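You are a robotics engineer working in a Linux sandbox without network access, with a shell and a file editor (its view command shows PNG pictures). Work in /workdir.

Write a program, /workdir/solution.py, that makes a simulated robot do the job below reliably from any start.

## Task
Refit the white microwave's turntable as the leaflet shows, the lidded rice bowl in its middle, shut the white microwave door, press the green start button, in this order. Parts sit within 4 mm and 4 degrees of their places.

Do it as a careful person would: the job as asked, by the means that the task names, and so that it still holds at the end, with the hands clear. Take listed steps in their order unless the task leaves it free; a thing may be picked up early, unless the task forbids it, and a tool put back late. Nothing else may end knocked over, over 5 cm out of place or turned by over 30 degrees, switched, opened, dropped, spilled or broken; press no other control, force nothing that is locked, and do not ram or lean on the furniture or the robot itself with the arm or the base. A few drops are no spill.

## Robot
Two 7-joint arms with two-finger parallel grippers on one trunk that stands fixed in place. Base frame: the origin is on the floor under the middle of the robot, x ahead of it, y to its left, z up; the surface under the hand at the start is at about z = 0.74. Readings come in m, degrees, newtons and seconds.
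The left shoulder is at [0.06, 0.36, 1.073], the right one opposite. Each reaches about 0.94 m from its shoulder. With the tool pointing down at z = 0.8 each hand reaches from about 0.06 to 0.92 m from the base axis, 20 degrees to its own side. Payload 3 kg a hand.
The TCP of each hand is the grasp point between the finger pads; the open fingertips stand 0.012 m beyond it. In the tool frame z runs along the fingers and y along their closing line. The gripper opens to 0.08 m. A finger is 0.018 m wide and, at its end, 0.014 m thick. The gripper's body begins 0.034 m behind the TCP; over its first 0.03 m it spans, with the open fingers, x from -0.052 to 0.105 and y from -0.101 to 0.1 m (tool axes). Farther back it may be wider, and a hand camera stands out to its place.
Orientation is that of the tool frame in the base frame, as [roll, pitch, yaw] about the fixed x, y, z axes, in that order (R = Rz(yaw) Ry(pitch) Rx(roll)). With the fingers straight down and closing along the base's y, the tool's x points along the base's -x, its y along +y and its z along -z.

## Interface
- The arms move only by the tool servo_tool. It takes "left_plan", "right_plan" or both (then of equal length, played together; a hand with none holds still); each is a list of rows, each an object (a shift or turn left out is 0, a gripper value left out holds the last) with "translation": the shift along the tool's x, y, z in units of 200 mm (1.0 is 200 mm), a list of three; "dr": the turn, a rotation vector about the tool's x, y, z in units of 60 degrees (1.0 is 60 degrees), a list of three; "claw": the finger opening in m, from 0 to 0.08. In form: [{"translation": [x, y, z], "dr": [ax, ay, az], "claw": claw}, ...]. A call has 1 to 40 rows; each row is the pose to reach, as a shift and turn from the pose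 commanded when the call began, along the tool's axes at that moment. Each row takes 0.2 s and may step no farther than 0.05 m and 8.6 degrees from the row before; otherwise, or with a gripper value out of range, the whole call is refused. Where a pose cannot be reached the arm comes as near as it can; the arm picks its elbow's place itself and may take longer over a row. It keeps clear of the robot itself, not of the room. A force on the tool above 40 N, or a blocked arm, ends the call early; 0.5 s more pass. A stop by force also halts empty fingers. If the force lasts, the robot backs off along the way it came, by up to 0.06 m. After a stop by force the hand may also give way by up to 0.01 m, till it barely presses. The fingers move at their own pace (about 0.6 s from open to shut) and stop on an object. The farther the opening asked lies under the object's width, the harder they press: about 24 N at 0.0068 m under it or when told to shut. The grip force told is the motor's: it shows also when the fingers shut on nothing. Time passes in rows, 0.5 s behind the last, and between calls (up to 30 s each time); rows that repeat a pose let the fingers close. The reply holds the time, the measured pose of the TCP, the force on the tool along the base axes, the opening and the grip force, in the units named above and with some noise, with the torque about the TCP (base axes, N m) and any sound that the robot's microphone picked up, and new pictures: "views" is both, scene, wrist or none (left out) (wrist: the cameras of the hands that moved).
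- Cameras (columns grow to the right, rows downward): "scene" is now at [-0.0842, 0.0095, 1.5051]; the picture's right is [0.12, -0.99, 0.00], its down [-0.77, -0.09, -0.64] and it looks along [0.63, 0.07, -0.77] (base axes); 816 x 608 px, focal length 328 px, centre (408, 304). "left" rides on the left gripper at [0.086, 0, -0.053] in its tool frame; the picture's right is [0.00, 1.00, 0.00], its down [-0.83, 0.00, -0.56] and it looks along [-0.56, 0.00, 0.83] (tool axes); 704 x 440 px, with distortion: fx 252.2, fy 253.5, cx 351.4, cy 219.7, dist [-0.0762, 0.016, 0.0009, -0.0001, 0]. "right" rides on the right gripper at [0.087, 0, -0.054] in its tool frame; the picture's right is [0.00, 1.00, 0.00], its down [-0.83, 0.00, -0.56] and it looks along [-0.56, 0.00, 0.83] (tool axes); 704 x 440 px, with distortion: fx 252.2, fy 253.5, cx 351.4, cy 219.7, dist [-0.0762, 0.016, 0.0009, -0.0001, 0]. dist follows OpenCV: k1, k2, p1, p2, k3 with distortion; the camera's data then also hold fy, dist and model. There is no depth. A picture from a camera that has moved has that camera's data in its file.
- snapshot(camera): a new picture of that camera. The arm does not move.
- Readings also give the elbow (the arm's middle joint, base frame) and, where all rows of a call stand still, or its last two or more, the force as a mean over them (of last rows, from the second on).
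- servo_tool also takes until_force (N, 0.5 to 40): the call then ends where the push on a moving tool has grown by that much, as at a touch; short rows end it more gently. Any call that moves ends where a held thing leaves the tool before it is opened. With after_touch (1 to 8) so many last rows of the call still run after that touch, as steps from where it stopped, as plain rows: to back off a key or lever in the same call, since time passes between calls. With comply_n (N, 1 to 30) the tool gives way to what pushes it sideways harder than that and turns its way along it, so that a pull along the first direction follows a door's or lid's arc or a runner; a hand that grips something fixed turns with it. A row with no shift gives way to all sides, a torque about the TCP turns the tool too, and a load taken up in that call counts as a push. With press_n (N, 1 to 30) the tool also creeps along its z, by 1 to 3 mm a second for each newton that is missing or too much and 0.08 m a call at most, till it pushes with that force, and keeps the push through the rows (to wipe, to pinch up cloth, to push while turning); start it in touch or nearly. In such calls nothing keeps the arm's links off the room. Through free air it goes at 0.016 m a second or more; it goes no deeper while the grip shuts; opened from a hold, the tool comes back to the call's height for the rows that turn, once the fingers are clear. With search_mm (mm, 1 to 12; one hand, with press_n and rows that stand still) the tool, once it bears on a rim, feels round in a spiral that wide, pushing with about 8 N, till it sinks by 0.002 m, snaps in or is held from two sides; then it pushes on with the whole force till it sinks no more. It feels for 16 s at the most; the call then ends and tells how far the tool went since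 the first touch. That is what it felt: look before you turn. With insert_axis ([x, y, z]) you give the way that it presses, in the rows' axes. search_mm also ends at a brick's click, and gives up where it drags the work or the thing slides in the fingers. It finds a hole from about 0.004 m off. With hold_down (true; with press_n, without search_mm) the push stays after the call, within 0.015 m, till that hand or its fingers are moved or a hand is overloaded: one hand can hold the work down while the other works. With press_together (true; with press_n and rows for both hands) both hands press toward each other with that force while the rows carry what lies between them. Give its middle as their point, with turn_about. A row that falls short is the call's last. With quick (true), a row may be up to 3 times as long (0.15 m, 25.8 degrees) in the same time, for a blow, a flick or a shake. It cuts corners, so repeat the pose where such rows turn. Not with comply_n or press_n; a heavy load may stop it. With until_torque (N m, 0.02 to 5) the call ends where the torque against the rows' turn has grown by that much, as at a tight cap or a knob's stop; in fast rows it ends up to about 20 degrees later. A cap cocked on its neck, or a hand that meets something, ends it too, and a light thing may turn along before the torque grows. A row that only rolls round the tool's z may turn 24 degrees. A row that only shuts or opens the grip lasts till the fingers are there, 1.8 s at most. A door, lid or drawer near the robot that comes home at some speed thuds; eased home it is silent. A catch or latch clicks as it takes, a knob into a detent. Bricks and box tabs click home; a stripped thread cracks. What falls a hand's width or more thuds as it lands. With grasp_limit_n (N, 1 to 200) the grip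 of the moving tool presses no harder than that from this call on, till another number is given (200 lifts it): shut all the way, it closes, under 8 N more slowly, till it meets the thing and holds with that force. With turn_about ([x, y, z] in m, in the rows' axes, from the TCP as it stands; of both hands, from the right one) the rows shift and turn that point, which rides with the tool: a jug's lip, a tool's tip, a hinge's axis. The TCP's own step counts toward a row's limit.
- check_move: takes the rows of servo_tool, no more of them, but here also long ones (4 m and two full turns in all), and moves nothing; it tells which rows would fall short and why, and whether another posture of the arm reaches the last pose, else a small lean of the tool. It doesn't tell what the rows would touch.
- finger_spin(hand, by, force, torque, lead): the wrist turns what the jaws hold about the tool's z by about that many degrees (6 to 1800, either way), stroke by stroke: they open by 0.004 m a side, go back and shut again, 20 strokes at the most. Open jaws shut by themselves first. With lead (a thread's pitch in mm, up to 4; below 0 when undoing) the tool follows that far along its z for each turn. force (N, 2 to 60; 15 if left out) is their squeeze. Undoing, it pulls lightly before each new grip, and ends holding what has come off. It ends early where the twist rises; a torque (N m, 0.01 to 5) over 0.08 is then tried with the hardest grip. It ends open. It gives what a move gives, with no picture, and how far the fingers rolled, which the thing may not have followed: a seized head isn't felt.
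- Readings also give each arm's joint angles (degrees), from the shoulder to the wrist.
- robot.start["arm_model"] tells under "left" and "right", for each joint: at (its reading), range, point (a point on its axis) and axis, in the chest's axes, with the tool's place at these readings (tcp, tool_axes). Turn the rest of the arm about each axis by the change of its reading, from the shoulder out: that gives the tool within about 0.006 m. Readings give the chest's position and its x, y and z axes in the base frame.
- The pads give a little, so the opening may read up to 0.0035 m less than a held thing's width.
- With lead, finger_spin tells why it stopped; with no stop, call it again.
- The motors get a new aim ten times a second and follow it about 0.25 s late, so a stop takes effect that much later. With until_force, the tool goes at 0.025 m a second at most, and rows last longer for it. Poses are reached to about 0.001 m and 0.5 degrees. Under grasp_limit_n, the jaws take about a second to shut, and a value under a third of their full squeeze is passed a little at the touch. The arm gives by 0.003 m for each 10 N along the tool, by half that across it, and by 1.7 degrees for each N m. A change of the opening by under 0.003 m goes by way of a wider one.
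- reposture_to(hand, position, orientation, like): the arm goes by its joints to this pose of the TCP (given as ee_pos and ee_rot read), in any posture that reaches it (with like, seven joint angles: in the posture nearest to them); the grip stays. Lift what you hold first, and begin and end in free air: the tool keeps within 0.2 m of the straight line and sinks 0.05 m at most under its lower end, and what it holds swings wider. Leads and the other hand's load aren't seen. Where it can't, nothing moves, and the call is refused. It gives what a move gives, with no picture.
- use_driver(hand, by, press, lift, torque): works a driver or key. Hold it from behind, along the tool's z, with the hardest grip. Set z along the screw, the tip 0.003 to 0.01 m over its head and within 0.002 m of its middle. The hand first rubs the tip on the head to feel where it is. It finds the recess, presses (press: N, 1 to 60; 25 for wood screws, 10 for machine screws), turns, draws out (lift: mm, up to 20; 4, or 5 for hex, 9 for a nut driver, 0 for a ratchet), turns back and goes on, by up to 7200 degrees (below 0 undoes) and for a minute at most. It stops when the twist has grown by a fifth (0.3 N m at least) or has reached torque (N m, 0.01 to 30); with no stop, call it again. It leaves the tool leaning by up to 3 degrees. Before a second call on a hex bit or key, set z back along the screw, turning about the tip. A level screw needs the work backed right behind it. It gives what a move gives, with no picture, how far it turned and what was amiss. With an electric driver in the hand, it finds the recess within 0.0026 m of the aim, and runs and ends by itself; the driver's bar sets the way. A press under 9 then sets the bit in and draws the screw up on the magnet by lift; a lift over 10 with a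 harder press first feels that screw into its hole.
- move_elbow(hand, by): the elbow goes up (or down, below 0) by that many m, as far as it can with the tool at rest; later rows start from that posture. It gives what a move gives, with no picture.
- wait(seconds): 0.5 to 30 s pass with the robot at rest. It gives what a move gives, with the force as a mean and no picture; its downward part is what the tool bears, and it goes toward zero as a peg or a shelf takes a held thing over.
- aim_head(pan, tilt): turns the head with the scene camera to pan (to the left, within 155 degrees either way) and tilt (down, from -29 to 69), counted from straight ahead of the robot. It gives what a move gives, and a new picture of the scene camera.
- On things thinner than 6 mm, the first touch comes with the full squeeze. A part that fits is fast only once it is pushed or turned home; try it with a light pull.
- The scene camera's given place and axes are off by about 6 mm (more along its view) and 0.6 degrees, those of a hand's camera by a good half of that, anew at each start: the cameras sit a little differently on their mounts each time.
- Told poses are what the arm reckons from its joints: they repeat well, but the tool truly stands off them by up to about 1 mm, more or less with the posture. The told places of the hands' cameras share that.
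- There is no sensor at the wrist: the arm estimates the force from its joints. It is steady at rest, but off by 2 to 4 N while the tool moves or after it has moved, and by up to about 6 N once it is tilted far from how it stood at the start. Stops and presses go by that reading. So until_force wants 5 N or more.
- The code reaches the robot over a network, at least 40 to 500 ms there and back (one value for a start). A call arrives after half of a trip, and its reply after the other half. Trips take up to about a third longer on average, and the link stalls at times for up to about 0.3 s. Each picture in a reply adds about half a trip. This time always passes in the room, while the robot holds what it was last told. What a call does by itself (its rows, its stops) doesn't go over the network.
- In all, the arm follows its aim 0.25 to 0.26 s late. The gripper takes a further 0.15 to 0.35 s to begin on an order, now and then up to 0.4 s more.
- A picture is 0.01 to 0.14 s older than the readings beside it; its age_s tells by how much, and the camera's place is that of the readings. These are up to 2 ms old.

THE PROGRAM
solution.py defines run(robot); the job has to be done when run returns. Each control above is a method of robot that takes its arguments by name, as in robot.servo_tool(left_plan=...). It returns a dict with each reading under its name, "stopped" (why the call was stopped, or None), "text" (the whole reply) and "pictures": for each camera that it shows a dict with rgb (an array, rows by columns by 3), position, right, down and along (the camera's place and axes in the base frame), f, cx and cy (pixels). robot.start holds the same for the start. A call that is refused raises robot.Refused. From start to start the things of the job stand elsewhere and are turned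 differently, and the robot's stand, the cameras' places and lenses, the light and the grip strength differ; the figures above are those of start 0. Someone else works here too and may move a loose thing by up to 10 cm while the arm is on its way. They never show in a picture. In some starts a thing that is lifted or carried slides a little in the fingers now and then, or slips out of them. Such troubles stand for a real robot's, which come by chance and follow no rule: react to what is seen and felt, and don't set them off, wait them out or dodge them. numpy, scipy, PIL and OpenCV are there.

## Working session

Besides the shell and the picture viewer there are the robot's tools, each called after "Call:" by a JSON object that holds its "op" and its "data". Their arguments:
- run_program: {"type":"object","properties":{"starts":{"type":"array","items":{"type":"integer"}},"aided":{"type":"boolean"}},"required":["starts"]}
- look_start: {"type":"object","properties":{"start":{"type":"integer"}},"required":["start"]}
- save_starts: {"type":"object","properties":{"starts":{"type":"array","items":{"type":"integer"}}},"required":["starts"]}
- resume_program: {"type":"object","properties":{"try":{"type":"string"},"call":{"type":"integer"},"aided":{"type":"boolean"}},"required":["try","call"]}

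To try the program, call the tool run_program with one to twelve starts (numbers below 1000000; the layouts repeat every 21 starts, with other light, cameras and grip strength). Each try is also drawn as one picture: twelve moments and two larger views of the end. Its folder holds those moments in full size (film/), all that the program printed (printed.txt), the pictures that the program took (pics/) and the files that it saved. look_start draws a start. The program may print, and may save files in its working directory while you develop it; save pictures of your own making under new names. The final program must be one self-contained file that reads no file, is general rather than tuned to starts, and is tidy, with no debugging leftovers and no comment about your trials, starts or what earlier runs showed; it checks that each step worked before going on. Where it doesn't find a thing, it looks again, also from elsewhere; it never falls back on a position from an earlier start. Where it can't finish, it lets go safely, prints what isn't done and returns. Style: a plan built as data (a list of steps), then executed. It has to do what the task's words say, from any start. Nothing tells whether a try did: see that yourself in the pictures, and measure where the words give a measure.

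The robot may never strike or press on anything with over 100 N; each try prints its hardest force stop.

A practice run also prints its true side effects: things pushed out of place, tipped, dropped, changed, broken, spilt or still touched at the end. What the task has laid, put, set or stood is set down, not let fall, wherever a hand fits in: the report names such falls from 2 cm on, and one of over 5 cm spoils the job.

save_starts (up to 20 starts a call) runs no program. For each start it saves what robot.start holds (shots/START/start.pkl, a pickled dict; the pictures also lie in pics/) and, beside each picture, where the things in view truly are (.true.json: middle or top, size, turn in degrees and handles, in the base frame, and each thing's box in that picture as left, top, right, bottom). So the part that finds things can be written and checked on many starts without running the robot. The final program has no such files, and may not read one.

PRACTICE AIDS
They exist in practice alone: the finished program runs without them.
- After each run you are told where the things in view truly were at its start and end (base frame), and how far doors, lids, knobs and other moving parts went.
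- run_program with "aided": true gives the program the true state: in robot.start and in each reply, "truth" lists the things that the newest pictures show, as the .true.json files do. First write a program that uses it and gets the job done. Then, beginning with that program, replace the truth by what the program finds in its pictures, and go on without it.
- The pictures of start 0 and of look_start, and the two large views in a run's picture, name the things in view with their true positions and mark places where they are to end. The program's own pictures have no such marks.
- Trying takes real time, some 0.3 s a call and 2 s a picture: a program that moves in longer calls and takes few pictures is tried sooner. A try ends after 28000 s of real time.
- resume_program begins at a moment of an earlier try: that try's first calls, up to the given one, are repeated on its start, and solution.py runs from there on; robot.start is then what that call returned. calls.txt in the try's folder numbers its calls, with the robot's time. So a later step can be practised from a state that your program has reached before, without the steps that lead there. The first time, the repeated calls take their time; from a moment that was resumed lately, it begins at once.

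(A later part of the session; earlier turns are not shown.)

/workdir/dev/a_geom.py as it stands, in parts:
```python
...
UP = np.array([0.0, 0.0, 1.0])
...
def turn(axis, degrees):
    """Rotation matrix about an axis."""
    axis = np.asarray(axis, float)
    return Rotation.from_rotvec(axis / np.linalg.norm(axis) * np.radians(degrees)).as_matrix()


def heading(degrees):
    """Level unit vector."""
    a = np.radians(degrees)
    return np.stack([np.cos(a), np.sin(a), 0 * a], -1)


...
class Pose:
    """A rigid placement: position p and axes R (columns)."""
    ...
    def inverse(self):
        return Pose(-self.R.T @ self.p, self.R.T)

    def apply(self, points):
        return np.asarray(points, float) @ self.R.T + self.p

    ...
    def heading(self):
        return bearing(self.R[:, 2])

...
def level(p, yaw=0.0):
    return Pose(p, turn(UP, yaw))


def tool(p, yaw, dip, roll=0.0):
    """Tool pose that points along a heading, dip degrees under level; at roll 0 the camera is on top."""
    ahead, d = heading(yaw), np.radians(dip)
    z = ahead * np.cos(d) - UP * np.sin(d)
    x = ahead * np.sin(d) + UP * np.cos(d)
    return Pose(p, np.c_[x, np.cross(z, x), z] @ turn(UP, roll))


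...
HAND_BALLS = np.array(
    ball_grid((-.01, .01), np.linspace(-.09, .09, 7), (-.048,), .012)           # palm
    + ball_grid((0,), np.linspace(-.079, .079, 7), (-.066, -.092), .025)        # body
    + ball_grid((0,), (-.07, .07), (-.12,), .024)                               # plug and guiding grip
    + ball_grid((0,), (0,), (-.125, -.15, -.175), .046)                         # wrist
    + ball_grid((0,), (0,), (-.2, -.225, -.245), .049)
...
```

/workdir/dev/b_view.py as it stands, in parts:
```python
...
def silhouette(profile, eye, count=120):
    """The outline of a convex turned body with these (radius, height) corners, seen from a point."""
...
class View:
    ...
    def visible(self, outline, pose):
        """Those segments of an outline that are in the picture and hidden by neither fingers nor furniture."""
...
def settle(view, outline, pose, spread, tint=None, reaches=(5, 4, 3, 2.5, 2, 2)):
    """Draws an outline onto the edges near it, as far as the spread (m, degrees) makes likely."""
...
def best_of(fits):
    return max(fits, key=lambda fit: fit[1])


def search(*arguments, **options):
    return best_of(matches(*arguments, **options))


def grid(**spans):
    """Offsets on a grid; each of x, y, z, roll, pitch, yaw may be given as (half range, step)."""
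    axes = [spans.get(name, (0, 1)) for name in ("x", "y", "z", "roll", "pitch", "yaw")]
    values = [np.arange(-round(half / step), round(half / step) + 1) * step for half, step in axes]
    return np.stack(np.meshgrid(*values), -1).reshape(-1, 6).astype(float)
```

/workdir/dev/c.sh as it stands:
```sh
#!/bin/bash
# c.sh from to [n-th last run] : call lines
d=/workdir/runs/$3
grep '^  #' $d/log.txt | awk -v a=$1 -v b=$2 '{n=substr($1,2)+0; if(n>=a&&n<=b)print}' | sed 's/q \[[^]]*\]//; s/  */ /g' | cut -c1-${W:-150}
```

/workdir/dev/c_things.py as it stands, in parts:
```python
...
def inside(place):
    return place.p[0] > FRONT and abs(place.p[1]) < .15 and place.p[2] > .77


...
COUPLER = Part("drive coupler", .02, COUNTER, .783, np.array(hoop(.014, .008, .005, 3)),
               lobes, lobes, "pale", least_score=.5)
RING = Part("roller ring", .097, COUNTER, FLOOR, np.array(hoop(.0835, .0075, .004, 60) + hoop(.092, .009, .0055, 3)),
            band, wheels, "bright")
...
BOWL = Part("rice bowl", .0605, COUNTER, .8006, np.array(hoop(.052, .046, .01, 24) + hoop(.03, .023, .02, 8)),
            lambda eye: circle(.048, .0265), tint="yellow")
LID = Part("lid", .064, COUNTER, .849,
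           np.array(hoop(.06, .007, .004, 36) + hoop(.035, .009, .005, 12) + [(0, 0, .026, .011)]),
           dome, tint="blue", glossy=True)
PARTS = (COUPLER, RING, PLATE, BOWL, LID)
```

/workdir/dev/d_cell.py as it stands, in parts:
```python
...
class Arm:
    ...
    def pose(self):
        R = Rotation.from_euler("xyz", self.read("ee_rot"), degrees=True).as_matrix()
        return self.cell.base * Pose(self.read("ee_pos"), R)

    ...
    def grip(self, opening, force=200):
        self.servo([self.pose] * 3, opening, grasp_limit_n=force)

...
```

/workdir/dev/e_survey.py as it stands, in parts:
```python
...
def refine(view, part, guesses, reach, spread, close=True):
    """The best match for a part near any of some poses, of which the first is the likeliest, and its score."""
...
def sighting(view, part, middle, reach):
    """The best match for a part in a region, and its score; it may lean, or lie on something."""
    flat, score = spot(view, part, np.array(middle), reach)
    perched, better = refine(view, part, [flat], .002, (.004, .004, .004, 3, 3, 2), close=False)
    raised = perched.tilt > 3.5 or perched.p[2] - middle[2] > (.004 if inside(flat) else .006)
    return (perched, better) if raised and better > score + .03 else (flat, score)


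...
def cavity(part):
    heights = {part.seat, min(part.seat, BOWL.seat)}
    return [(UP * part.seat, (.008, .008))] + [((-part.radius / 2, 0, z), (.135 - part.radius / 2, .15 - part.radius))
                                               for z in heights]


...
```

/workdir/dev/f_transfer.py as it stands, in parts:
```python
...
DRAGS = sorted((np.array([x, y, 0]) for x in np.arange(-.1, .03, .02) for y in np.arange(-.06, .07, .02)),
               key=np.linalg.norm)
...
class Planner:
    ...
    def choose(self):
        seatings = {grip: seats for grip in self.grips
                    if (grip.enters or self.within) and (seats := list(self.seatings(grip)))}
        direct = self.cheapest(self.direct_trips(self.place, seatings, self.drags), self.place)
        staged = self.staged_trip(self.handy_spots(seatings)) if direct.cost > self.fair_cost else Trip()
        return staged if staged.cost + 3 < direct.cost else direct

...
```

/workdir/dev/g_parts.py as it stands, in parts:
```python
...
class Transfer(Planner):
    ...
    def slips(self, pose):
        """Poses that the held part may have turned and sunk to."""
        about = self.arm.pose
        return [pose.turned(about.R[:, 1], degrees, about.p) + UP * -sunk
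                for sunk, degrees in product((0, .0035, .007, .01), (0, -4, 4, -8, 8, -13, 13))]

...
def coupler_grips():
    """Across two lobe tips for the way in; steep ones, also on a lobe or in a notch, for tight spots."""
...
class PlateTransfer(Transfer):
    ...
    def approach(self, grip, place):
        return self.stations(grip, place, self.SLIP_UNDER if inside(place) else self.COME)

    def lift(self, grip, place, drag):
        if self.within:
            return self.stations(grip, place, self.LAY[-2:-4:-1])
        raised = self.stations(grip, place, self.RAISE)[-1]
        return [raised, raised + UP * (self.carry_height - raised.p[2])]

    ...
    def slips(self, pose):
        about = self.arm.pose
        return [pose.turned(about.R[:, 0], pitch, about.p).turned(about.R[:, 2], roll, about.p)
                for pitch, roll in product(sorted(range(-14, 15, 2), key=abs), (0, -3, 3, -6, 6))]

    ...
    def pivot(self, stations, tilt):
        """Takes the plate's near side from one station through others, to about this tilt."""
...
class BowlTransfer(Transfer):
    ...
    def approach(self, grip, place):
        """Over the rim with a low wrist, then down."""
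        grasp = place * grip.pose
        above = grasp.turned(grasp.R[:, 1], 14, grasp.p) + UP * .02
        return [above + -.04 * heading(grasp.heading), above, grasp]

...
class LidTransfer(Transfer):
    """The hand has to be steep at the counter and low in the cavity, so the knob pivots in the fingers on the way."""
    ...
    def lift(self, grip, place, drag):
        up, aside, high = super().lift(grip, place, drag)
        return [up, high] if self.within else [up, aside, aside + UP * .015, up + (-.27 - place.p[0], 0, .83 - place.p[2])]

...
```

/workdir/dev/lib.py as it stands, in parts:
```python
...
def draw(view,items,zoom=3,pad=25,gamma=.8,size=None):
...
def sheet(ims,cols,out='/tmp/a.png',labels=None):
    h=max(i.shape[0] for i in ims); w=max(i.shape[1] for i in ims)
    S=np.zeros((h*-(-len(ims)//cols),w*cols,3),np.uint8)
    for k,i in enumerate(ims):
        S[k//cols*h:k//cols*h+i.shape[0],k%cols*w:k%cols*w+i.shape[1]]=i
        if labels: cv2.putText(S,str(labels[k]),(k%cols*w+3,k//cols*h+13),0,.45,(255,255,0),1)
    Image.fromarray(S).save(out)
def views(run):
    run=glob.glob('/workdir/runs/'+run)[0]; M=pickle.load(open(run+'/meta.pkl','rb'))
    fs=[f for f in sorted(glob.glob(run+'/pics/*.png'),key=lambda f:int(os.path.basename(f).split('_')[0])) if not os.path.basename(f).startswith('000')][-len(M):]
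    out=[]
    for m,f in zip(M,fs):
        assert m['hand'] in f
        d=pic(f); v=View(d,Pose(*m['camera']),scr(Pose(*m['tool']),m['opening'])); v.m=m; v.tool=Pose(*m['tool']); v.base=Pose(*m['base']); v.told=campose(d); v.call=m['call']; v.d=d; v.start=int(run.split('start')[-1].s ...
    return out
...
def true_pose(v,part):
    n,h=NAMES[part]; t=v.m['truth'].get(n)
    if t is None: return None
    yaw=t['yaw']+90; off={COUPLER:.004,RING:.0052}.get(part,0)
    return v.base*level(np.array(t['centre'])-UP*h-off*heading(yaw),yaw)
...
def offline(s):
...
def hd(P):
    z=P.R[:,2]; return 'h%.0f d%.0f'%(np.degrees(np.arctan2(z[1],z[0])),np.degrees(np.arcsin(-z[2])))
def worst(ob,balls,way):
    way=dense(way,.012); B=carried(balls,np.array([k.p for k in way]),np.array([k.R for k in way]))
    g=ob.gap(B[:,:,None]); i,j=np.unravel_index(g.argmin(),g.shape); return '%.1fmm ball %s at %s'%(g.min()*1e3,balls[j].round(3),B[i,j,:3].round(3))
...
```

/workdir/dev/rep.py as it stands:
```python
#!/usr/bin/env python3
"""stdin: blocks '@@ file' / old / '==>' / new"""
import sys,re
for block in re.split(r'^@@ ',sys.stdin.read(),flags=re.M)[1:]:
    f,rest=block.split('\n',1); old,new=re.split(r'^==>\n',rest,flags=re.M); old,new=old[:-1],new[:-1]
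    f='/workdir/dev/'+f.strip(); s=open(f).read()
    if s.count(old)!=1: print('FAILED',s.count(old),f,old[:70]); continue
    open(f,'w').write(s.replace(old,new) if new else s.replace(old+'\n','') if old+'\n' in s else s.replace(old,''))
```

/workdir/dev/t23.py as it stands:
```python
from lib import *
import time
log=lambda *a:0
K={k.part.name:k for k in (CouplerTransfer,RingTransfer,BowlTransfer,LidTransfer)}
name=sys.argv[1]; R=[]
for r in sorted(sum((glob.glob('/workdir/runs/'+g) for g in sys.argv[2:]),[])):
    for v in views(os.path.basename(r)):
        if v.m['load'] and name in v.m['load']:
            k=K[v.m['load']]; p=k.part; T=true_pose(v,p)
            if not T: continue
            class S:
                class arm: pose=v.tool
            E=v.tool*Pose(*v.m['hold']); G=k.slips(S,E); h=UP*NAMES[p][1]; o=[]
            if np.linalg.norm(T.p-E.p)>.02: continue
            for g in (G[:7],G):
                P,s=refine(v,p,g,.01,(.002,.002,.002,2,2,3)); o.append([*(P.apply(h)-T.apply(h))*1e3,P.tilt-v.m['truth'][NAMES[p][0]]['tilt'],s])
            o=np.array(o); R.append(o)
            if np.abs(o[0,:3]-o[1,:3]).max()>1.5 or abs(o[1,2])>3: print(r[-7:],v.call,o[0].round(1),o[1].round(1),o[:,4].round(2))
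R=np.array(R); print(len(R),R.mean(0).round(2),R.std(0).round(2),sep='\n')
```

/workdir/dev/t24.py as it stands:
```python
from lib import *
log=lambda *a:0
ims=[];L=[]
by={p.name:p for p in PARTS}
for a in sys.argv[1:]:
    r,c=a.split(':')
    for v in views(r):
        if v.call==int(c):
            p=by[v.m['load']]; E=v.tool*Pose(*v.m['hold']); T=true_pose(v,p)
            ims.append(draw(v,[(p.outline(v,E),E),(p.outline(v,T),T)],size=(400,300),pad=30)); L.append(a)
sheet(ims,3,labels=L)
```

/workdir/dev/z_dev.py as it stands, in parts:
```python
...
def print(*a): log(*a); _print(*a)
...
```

```bash
cd /workdir/dev; python3 rep.py <<'EOF'
@@ c_things.py
    glossy: bool = False        # whether the tint is lost in low, close views
==>
    fades: Callable = None      # whether the tint is lost in a close view, or before the white microwave
@@ c_things.py
    def tint_at(self, pose):
        """A pale thing stands out as bright on the counter, but not before the white microwave."""
        return None if self.tint == "pale" and pose.p[2] > .77 else self.tint
==>
    def tint_at(self, pose, close=False):
        return None if self.fades and self.fades(close, pose.p[2] > .77) else self.tint
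@@ c_things.py
               lobes, lobes, "pale", least_score=.5)
==>
               lobes, lobes, "bright", lambda close, raised: raised, least_score=.5)
@@ c_things.py
            band, wheels, "bright")
==>
            band, wheels, "bright", lambda close, raised: close and raised, least_score=.28)
@@ c_things.py
           dome, tint="blue", glossy=True)
==>
           dome, tint="blue", fades=lambda close, raised: close)
@@ c_things.py
    """Without their ends toward the band, which hides them."""
    outlines = []
    for yaw in (0, 120, 240):
        axle = tool(heading(yaw) * .0885 + UP * .007, yaw, 0)
        outline = silhouette(((.0055, 0), (.007, .0015), (.007, .0065), (.0055, .008)), axle.inverse().apply(eye), 24)
        outlines.append(axle.apply(outline[outline.mean(1)[:, 2] > .0003]))
    return np.concatenate(outlines)
==>
    """As much of them as the band does not hide."""
    outlines = []
    for yaw in (0, 120, 240):
        axle = tool(heading(yaw) * .0885 + UP * .007, yaw, 0)
        outline = silhouette(((.005, 0), (.0065, .0015), (.0065, .006), (.005, .0075)), axle.inverse().apply(eye), 16)
        outlines.append(axle.apply(outline[outline.mean(1)[:, 2] > .0003]))
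    points = np.concatenate(outlines).mean(1)
    at_band_top = points + (eye - points) * np.maximum(.0095 - points[:, 2:], 0) / eye[2]
    return np.concatenate(outlines)[np.linalg.norm(at_band_top[:, :2], axis=1) > .0865]
@@ e_survey.py
    tint = None if part.glossy and close else part.tint_at(guesses[0])
==>
    tint = part.tint_at(guesses[0], close)
@@ g_parts.py
        self.cell.places[self.part], self.arm.load = self.arm.pose * self.arm.hold, None
==>
        part = self.arm.pose * self.arm.hold
        self.cell.places[self.part], self.arm.load = level(part.p, part.yaw), None
@@ g_parts.py
                for sunk, degrees in product((0, .0035, .007, .01), (0, -4, 4, -8, 8, -13, 13))]
==>
                for sunk, degrees in product(self.sinkings, (0, -4, 4, -8, 8, -13, 13))]
@@ g_parts.py
    slide = .01         # how far it may have slid in the fingers
==>
    slide = .01         # how far it may have slid in the fingers
    sinkings = (0, .0035, .007, .01)
@@ g_parts.py
    part, grips, fair_cost = COUPLER, list(coupler_grips()), 8
==>
    part, grips, fair_cost, sinkings = COUPLER, list(coupler_grips()), 8, (0, .0035)
EOF
sed -i 's/^by={p.name/by={p.name/' t24.py; timeout 500 python3 t23.py ring '046_*' | tail -12; cat > t34.py <<'EOF'
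from lib import *
log=lambda *a:0
# false positives: ring score in cavity views w/o ring
o=[]
for r in sorted(glob.glob('/workdir/runs/046_*')):
    for v in views(os.path.basename(r)):
        T=true_pose(v,RING)
        if v.m['by'][1]=='inspect' and not (T and inside(T)):
            o.append([best_of(sighting(v,p,*g) for g in cavity(p))[1] for p in PARTS[1:]]); break
print(np.array(o).T.round(2))
EOF
python3 t34.py
```

```text
[[0.25 0.27 0.29 0.25 0.27 0.29 0.23 0.26 0.28 0.3  0.2  0.27]
 [0.29 0.26 0.29 0.31 0.29 0.28 0.28 0.29 0.26 0.34 0.34 0.26]
 [0.05 0.06 0.05 0.03 0.02 0.06 0.05 0.04 0.06 0.06 0.04 0.04]
 [0.   0.   0.   0.   0.   0.   0.   0.02 0.   0.   0.   0.  ]]Traceback (most recent call last):
  File "/workdir/dev/t23.py", line 13, in <module>
    E=v.tool*Pose(*v.m['hold']); G=k.slips(S,E); h=UP*NAMES[p][1]; o=[]
                                   ~~~~~~~^^^^^
  File "<string>", line 1273, in slips
AttributeError: type object 'S' has no attribute 'sinkings'
```

```bash
cd /workdir/dev; sed -i 's/^                class arm: pose=v.tool/                sinkings=k.sinkings\n&/' t23.py; timeout 500 python3 t23.py ring '046_*' | tail -12; python3 - <<'EOF'
import re,glob,collections
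D=collections.defaultdict(list)
for f in glob.glob('/workdir/runs/04[036]_*/log.txt'):
    for l in open(f):
        m=re.match(r'(inspect|survey) (.*?) \[.*?\] (-?\d+) ([\d.]+) ERR \[(.*?)\]',l)
        if m: D[m[2],m[1],max(abs(float(x)) for x in m[5].split())<10].append(float(m[4]))
for k in sorted(D): print(k,len(D[k]),sorted(D[k],reverse=not k[2])[:7])
EOF
```

```text
start23 139 [ 2.8  0.3 -3.7  2.1  0.5] [ 2.8  0.3 -3.7  2.1  0.5] [0.54 0.54]
start23 172 [ 4.3  0.7 -5.9  3.7  0.6] [ 4.3  0.7 -5.9  3.7  0.6] [0.57 0.57]
start31 134 [2.  1.1 3.2 0.2 0.7] [2.  1.1 3.1 0.2 0.7] [0.68 0.68]
start41 115 [-0.9 -0.6  5.   2.3  0.5] [-1.2 -1.1  0.9  0.1  0.6] [0.5  0.64]
start41 118 [-0.5 -0.6  3.9  2.   0.5] [-0.8 -1.1  1.3  0.1  0.6] [0.53 0.63]
start41 184 [-1.4  0.1 -4.2  3.8  0.5] [-1.4  0.1 -4.2  3.8  0.5] [0.52 0.52]
start41 188 [-0.8  1.3 -5.6  5.   0.5] [-0.8  1.3 -5.6  5.   0.5] [0.52 0.52]
48
[[0.3  0.16 0.65 0.61 0.63]
 [0.28 0.14 0.49 0.55 0.64]]
[[1.67 0.72 2.09 1.34 0.09]
 [1.68 0.75 1.94 1.31 0.08]]
('drive coupler', 'inspect', True) 27 [0.57, 0.58, 0.59, 0.59, 0.6, 0.63, 0.63]
('drive coupler', 'survey', True) 78 [0.44, 0.48, 0.49, 0.49, 0.5, 0.53, 0.55]
('glass turntable', 'inspect', True) 112 [0.43, 0.43, 0.43, 0.43, 0.43, 0.43, 0.44]
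('glass turntable', 'survey', False) 4 [0.25, 0.25, 0.16, 0.15]
('glass turntable', 'survey', True) 133 [0.44, 0.44, 0.44, 0.44, 0.45, 0.45, 0.45]
('lid', 'inspect', True) 29 [0.65, 0.65, 0.65, 0.65, 0.65, 0.65, 0.66]
('lid', 'survey', True) 180 [0.69, 0.69, 0.69, 0.73, 0.73, 0.73, 0.73]
('rice bowl', 'inspect', True) 19 [0.68, 0.69, 0.69, 0.7, 0.7, 0.7, 0.7]
('rice bowl', 'survey', True) 158 [0.69, 0.69, 0.7, 0.72, 0.72, 0.72, 0.72]
('roller ring', 'inspect', True) 165 [0.27, 0.28, 0.28, 0.28, 0.29, 0.3, 0.3]
('roller ring', 'survey', True) 109 [0.53, 0.56, 0.56, 0.58, 0.58, 0.58, 0.58]
```

```bash
cd /workdir/dev; python3 rep.py <<'EOF'
@@ c_things.py
close and raised, least_score=.28)
==>
close and raised, least_score=.33)
@@ c_things.py
(.1205, .015)), eye), hub, "glass")
==>
(.1205, .015)), eye), hub, "glass", least_score=.37)
@@ e_survey.py
def note(cell, view, part, regions):
==>
def note(cell, view, part, regions, clarity=1.0):
@@ e_survey.py
    if score > part.least_score:
        cell.places[part] = place
    return score > part.least_score
==>
    if shown := score > clarity * part.least_score:
        cell.places[part] = place
    return shown
@@ e_survey.py
        note(cell, view, RING, cavity(RING)[:1])
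==>
        note(cell, view, RING, cavity(RING)[:1], clarity=.7)
@@ f_transfer.py
            self.drags, self.carry_height = DRAGS[:1], max(self.place.p[2] + .004, self.part.seat + self.hover)
==>
            self.drags, self.may_swing = DRAGS[:1], False
            self.carry_height = max(self.place.p[2] + .004, self.part.seat + self.hover)
@@ g_parts.py
            self.pivot(self.LAY[:1], 11)
==>
            self.pivot(self.LAY[:1], 13)
@@ g_parts.py
        arm.hold = arm.pose.inverse() * (plate + (before.p - plate.p) * (1, 1, 0))
==>
        arm.hold = arm.pose.inverse() * (plate + (before.p - plate.p) * (1, 1, 0) if rest else plate)
EOF
cat > t35.py <<'EOF'
from lib import *
log=lambda *a:0
c=offline(23)
for p in PARTS: c.places[p]=level(UP*p.seat)
for tilt,ax in ((0,(0,1,0)),(5,(0,1,0)),(-5,(0,1,0)),(5,(1,0,0)),(-5,(1,0,0))):
    c.places[LID]=Pose((-.002,0,.851),turn(ax,tilt)); T=LidTransfer(c); t=T.choose(); print(tilt,ax,t.cost,t.arm and hd(T.place*t.grip.pose))
    for g in T.grips[9:18:2]:
        w=T.approach(g,T.place); print('  ',hd(g.pose),worst(T.around,HAND_BALLS,w),'|',worst(T.around,HAND_BALLS,T.lift(g,T.place,DRAGS[0]))) if abs(g.pose.heading)<1 else 0
EOF
python3 t35.py; grep -n "lid" ../runs/046_start23/log.txt | head -0; ./c.sh 318 326 046_start23
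```

```text
0 (0, 1, 0) 7.244975544068436 h0 d22
   h0 d22 7.7mm ball [ 0.     0.    -0.15   0.046] at [-0.155  0.     0.952] | 4.6mm ball [ 0.     0.    -0.15   0.046] at [-0.147  0.     0.952]
5 (0, 1, 0) inf None
   h0 d22 -7.0mm ball [ 0.     0.    -0.15   0.046] at [-0.146  0.     0.964] | -9.4mm ball [ 0.     0.    -0.15   0.046] at [-0.138  0.     0.964]
-5 (0, 1, 0) 5.486684493792992 h0 d17
   h0 d22 17.1mm ball [ 0.103 -0.008 -0.067  0.008] at [-0.105 -0.008  0.807] | 19.3mm ball [ 0.     0.    -0.15   0.046] at [-0.154  0.     0.939]
5 (1, 0, 0) 7.052936956140034 h2 d22
   h0 d22 8.0mm ball [ 0.     0.    -0.15   0.046] at [-0.155 -0.008  0.951] | 5.0mm ball [ 0.     0.    -0.15   0.046] at [-0.147 -0.008  0.951]
-5 (1, 0, 0) 7.052936956140034 h-2 d22
   h0 d22 8.0mm ball [ 0.     0.    -0.15   0.046] at [-0.155  0.008  0.951] | 5.0mm ball [ 0.     0.    -0.15   0.046] at [-0.147  0.008  0.951]
 #318 r serv t653 [-0.0086 0.0001 0.8991] h-0 d22 F [ 1. -0.8 2. ] o0.0209 g35 
 #320 r serv t655 [-0.0073 0.0002 0.8999] h1 d22 F [ 0.4 -1.1 1.1] o0.0209 g36 
 #321 r serv t657 [-0.0066 0.0001 0.894 ] h1 d22 F [ 1.4 -1.1 3.3] o0.0209 g35 {'stopped': "stopped in row 8 (right hand): the force on the tool chang
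 #322 r serv t659 [-0.0067 0.0002 0.8939] h1 d22 F [ 1.2 -1. 1.7] o0.0266 g0 
 #323 r serv t661 [-0.0459 -0.0007 0.9075] h1 d23 F [ 1.9 -0.8 2.3] o0.0266 g0 
 #324 r serv t669 [-0.1701 -0.0001 0.8726] h-0 d20 F [ 1.1 -1.4 1.5] o0.0266 g0 
 #325 r serv t671 [-0.1701 -0. 0.8725] h-0 d20 F [ 0.8 -1.6 1.1] o0.0799 g0 
```

```bash
cd /workdir/dev; cat > t36.py <<'EOF'
from lib import *
ims=[]
V=views('046_start23'); ims+= [V[-7].rgb.astype(np.uint8),V[-1].rgb.astype(np.uint8)]
V=views('046_start27'); ims+= [V[-1].rgb.astype(np.uint8)]
V=[v for v in views('046_start21') if v.m['by'][1]=='inspect']; ims+= [V[-1].rgb.astype(np.uint8)]
sheet(ims,2)
EOF
python3 t36.py
```

```text
(no output)
```

View /tmp/a.png

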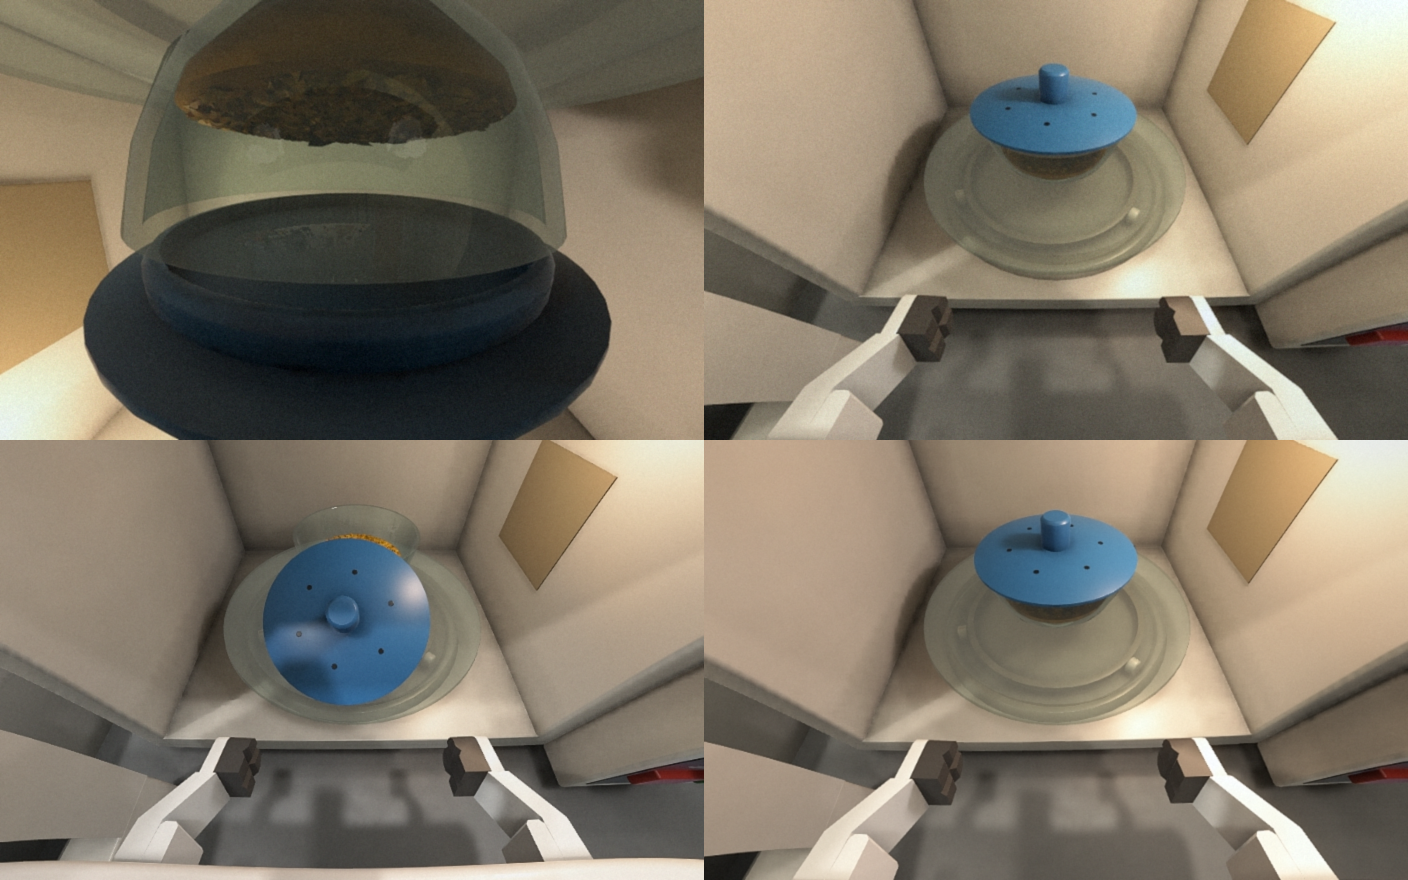

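```bash
cd /workdir/dev; cat > t37.py <<'EOF'
from lib import *
log=lambda *a:0
V=[]
for r in sorted(glob.glob('/workdir/runs/04[036]_*')+glob.glob('/workdir/runs/039*')):
    try: W=views(os.path.basename(r))
    except Exception: continue
    V+=[v for v in W if v.m['load']=='lid' and v.tool.p[0]>-.03 and true_pose(v,BOWL) and abs(true_pose(v,BOWL).p[0])<.01]
B=[.036,.0525,.022,.0605,.055]
def ol(v,P): 
    o=silhouette(((B[0],0),(B[1],B[2]),(B[3],B[4])),P.inverse().apply(v.camera.p)); return v.visible(o,P)
def fit(v,P,re=(3,2,2)): return settle(v,ol(v,P),P,(.003,.003,.001,0,0,0),None,re)
for v in V:
    v.T=true_pose(v,BOWL); v.P=fit(v,level(v.T.p),(9,7,5,4,3))[0]
    class S:
        sinkings=(0,.0035)
        class arm: pose=v.tool
    v.L=refine(v,LID,LidTransfer.slips(S,v.tool*Pose(*v.m['hold'])),.006,(.002,.002,.002,2,2,3))[0].apply(UP*.018)-true_pose(v,LID).apply(UP*.018)
def total(upd=False):
    S=0
    for v in V:
        P,s=settle(v,ol(v,v.P),level(v.T.p+v.L),(.0006,.0006,.0006,0,0,0),None,(6,4,3,2)); S+=s-.02*np.linalg.norm(P.p-v.T.p-v.L)*1e3
        if upd: v.P=P
    return S/len(V)
best=total(True)
for st in (.002,.002,.001,.001,.0005):
    for i in range(5):
        for d in (st,-st):
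            B[i]+=d; s=total()
            if s>best: best=total(True); break
            B[i]-=d
print(np.round(B,5)*1e3,best,len(V))
E=[]
for v in V:
    G=level(UP*BOWL.seat); P,s=search(v,ol(v,G),G,grid(x=(.012,.001),y=(.012,.001)),(.003,.003,.001,0,0,0)); E.append([*(P.p-v.T.p-v.L)*1e3,s,*v.L*1e3])
print(np.round(E,2)[:,[0,1,3]].T,np.mean(E,0),np.std(E,0))
sheet([draw(v,[(ol(v,v.P),v.P)],size=(500,300),pad=10) for v in V[:4]],2)
EOF
timeout 500 python3 t37.py
```

```text
[38.  52.5 21.  60.5 55. ] 0.5759451036333274 20
[[ 0.02  0.08  0.49  0.1  -0.63 -0.5   0.35  0.93 -0.43  0.31 -0.07 -2.96  0.62 -0.72 -0.17 -0.18 -1.68 -0.72 -0.04  0.11]
 [ 0.69 -0.32 -0.2   0.95  1.13 -1.91  0.6   0.36 -0.29 -0.09  0.4  -4.4  -1.02 -1.1   0.53 -0.57  1.46  1.65  0.63  1.15]
 [ 0.54  0.66  0.6   0.47  0.42  0.44  0.43  0.52  0.68  0.51  0.46  0.3   0.61  0.43  0.48  0.49  0.46  0.45  0.62  0.43]] [-0.2555 -0.0171 -0.3324  0.5003  0.5608 -0.0432  1.0653] [0.8348 1.3412 0.4729 0.0917 0.4172 0.613  0.4789]
```

View /tmp/a.png

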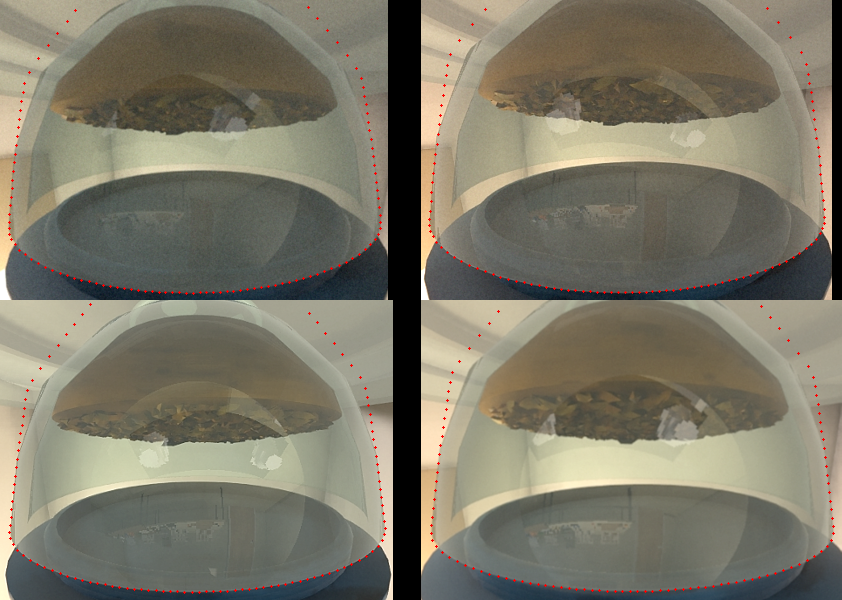

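```bash
cd /workdir/dev; sed -i 's/^B=\[.*/B=[.025,.051,.025,.0605,.055]/' t37.py; cat >> t37.py <<'EOF'
E=[]
for v in V:
    G=level(UP*BOWL.seat); P,s=search(v,ol(v,G),G,grid(x=(.012,.001),y=(.012,.001)),(.003,.003,.001,0,0,0),'glass'); E.append([*(P.p-v.T.p-v.L)*1e3,s,*v.L*1e3])
print(np.round(E,2)[:,[0,1,3]].T,np.mean(E,0),np.std(E,0))
EOF
timeout 500 python3 t37.py | sed 's/  */ /g'
```

```text
[25.5 54.5 30.5 60.5 55. ] 0.7142923497880358 20
[[-0.01 -0.01 -1.3 -0.03 -0.71 -0.79 -0.91 0.39 -0.55 -0.69 0.22 -1.42 -0.46 0.06 -1.36 -1.27 -1.73 -0.32 -1.94 -0.34]
 [ 0.58 -0.32 1.23 1.13 1.12 -2.17 1.57 0.83 -0.3 1.86 0.02 -2.4 0.47 -0.44 3.21 -1.44 1.45 1.26 -0.99 1.8 ]
 [ 0.67 0.76 0.44 0.56 0.44 0.49 0.42 0.51 0.73 0.43 0.65 0.38 0.46 0.72 0.45 0.52 0.6 0.65 0.47 0.51]] [-0.6576 0.4233 -0.6926 0.5437 0.5608 -0.0432 1.0653] [0.657 1.3933 0.6332 0.1124 0.4172 0.613 0.4789]
[[-0.2 -0.01 1.5 -0.14 -1.05 1.79 -1.33 -1.13 -1.06 1.16 -0.38 -2.56 1.09 -0.3 -1.4 -1.43 -1.77 -0.84 -2.14 -0.66]
 [ 1.09 -0.31 0.47 1.33 -1.88 -0.56 -2.57 2.12 0.83 0.37 0.64 2.31 -1. 0.03 3.25 -1.38 1.42 1.76 -1.37 2.24]
 [ 0.27 0.44 0.28 0.32 0.27 0.3 0.26 0.31 0.29 0.28 0.31 0.27 0.32 0.43 0.33 0.35 0.52 0.44 0.29 0.26]] [-0.5425 0.439 -0.9733 0.3272 0.5608 -0.0432 1.0653] [1.1637 1.5229 0.5637 0.0703 0.4172 0.613 0.4789]
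```

```bash
cd /workdir/runs; for r in 039_* 04[036]_*; do l=$(grep '^inspect rice' $r/log.txt | tail -1 | sed 's/inspect rice bowl//; s/true.*//'); [ -n "$l" ] && echo "${r/_start/ } $(grep 'STATE 0' $r/log.txt | sed 's/.*array(//; s/, np.*//') $l $(sed -n '/^== put the lid/,$p' $r/log.txt | grep '^load' | tail -1 | sed 's/.*ERR//; s/\].*/]/')"; done | sed 's/  */ /g;s/\([[ -]\)0\./\1./g'
```

```text
039 15 [-1.9, .3, .1]) [ .0016 -.0004 .8006] 0 .72 ERR [2.5 .3 . ] 9 [ .9 -.3 .1]
040 14 [-1.3, .8, -. ]) [ .0021 -.0002 .8006] 0 .7 ERR [ 1.4 -1. .1] 2 [.5 .2 .5]
040 17 [-2.1, 1.5, -. ]) [.0026 .0005 .8006] 0 .72 ERR [ 2.6 -.9 .1] 4 [ .9 -1. 1. ]
040 20 [-. , -.7, -.1]) [-.0009 -.0004 .8006] 0 .72 ERR [.1 .4 .2] -25 [-.2 -.2 1.2]
040 4 [-.6, .5, . ]) [.0017 .0004 .8006] 0 .7 ERR [ 1.3 -.1 .1] -34 [.6 .1 .8]
043 19 [-1.4, -.5, .1]) [.0027 .0004 .8006] 0 .73 ERR [ 2. -.1 . ] 5 [.2 .4 .7]
043 7 [-.9, -.2, -.1]) [.0006 .001 .8006] 0 .7 ERR [1.5 .2 .2] -25 [-. .4 1. ]
043 8 [-.2, -1.4, .1]) [-.0018 .0004 .8006] 0 .72 ERR [-.6 .7 . ] -54 [-.3 .6 1. ]
043 9 [-1.8, -.4, .1]) [.0025 .0001 .8006] 0 .7 ERR [2.2 1.5 . ] -26 [.8 .4 .3]
046 21 [ .6, -.2, -. ]) [-.0012 -.0005 .8006] 0 .72 ERR [.2 .7 .1] 1 [-.2 -. 1.4]
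046 23 [ 1.8, -.9, . ]) [-.0011 -.0004 .8006] 0 .7 ERR [-2.9 -.5 .1] 2 [ .8 -1.3 .2]
046 26 [-1.6, -.1, .1]) [ .0024 -.001 .8006] 0 .69 ERR [1.9 .1 . ] -33 [.2 .4 1.3]
046 27 [-.6, .5, .1]) [.0004 .0006 .8006] 0 .72 ERR [1. .2 . ] -28 [-1.8 .5 5. ]
046 31 [-2.3, -.3, -. ]) [.0001 .0008 .8006] 0 .68 ERR [3.5 .1 .1] -20 [.5 1.5 .5]
046 32 [-.9, -.3, . ]) [.0015 .0017 .8006] 0 .69 ERR [1.4 .1 .1] -29 [-.1 .1 .2]
046 33 [-.6, -2. , -.1]) [-.0001 .0005 .8006] 0 .76 ERR [1.5 1.5 .2] 30 [ .7 -.3 1.5]
046 36 [-.8, -.2, .1]) [.0034 .0009 .8006] 0 .71 ERR [ 1.2 .1 -. ] 41 [-.2 .3 1. ]
046 37 [-.4, -1. , .1]) [.0016 .0009 .8006] 0 .71 ERR [ 1. .8 -. ] -24 [ .8 -.5 -. ]
046 39 [.1, .2, . ]) [ .0007 -.0008 .8006] 0 .72 ERR [-.4 -. .1] 6 [ .6 -.6 1.4]
046 41 [-1.7, -.6, .1]) [.0008 .0011 .8006] 0 .7 ERR [2.5 .7 . ] -48 [ .2 -.6 1.1]
```

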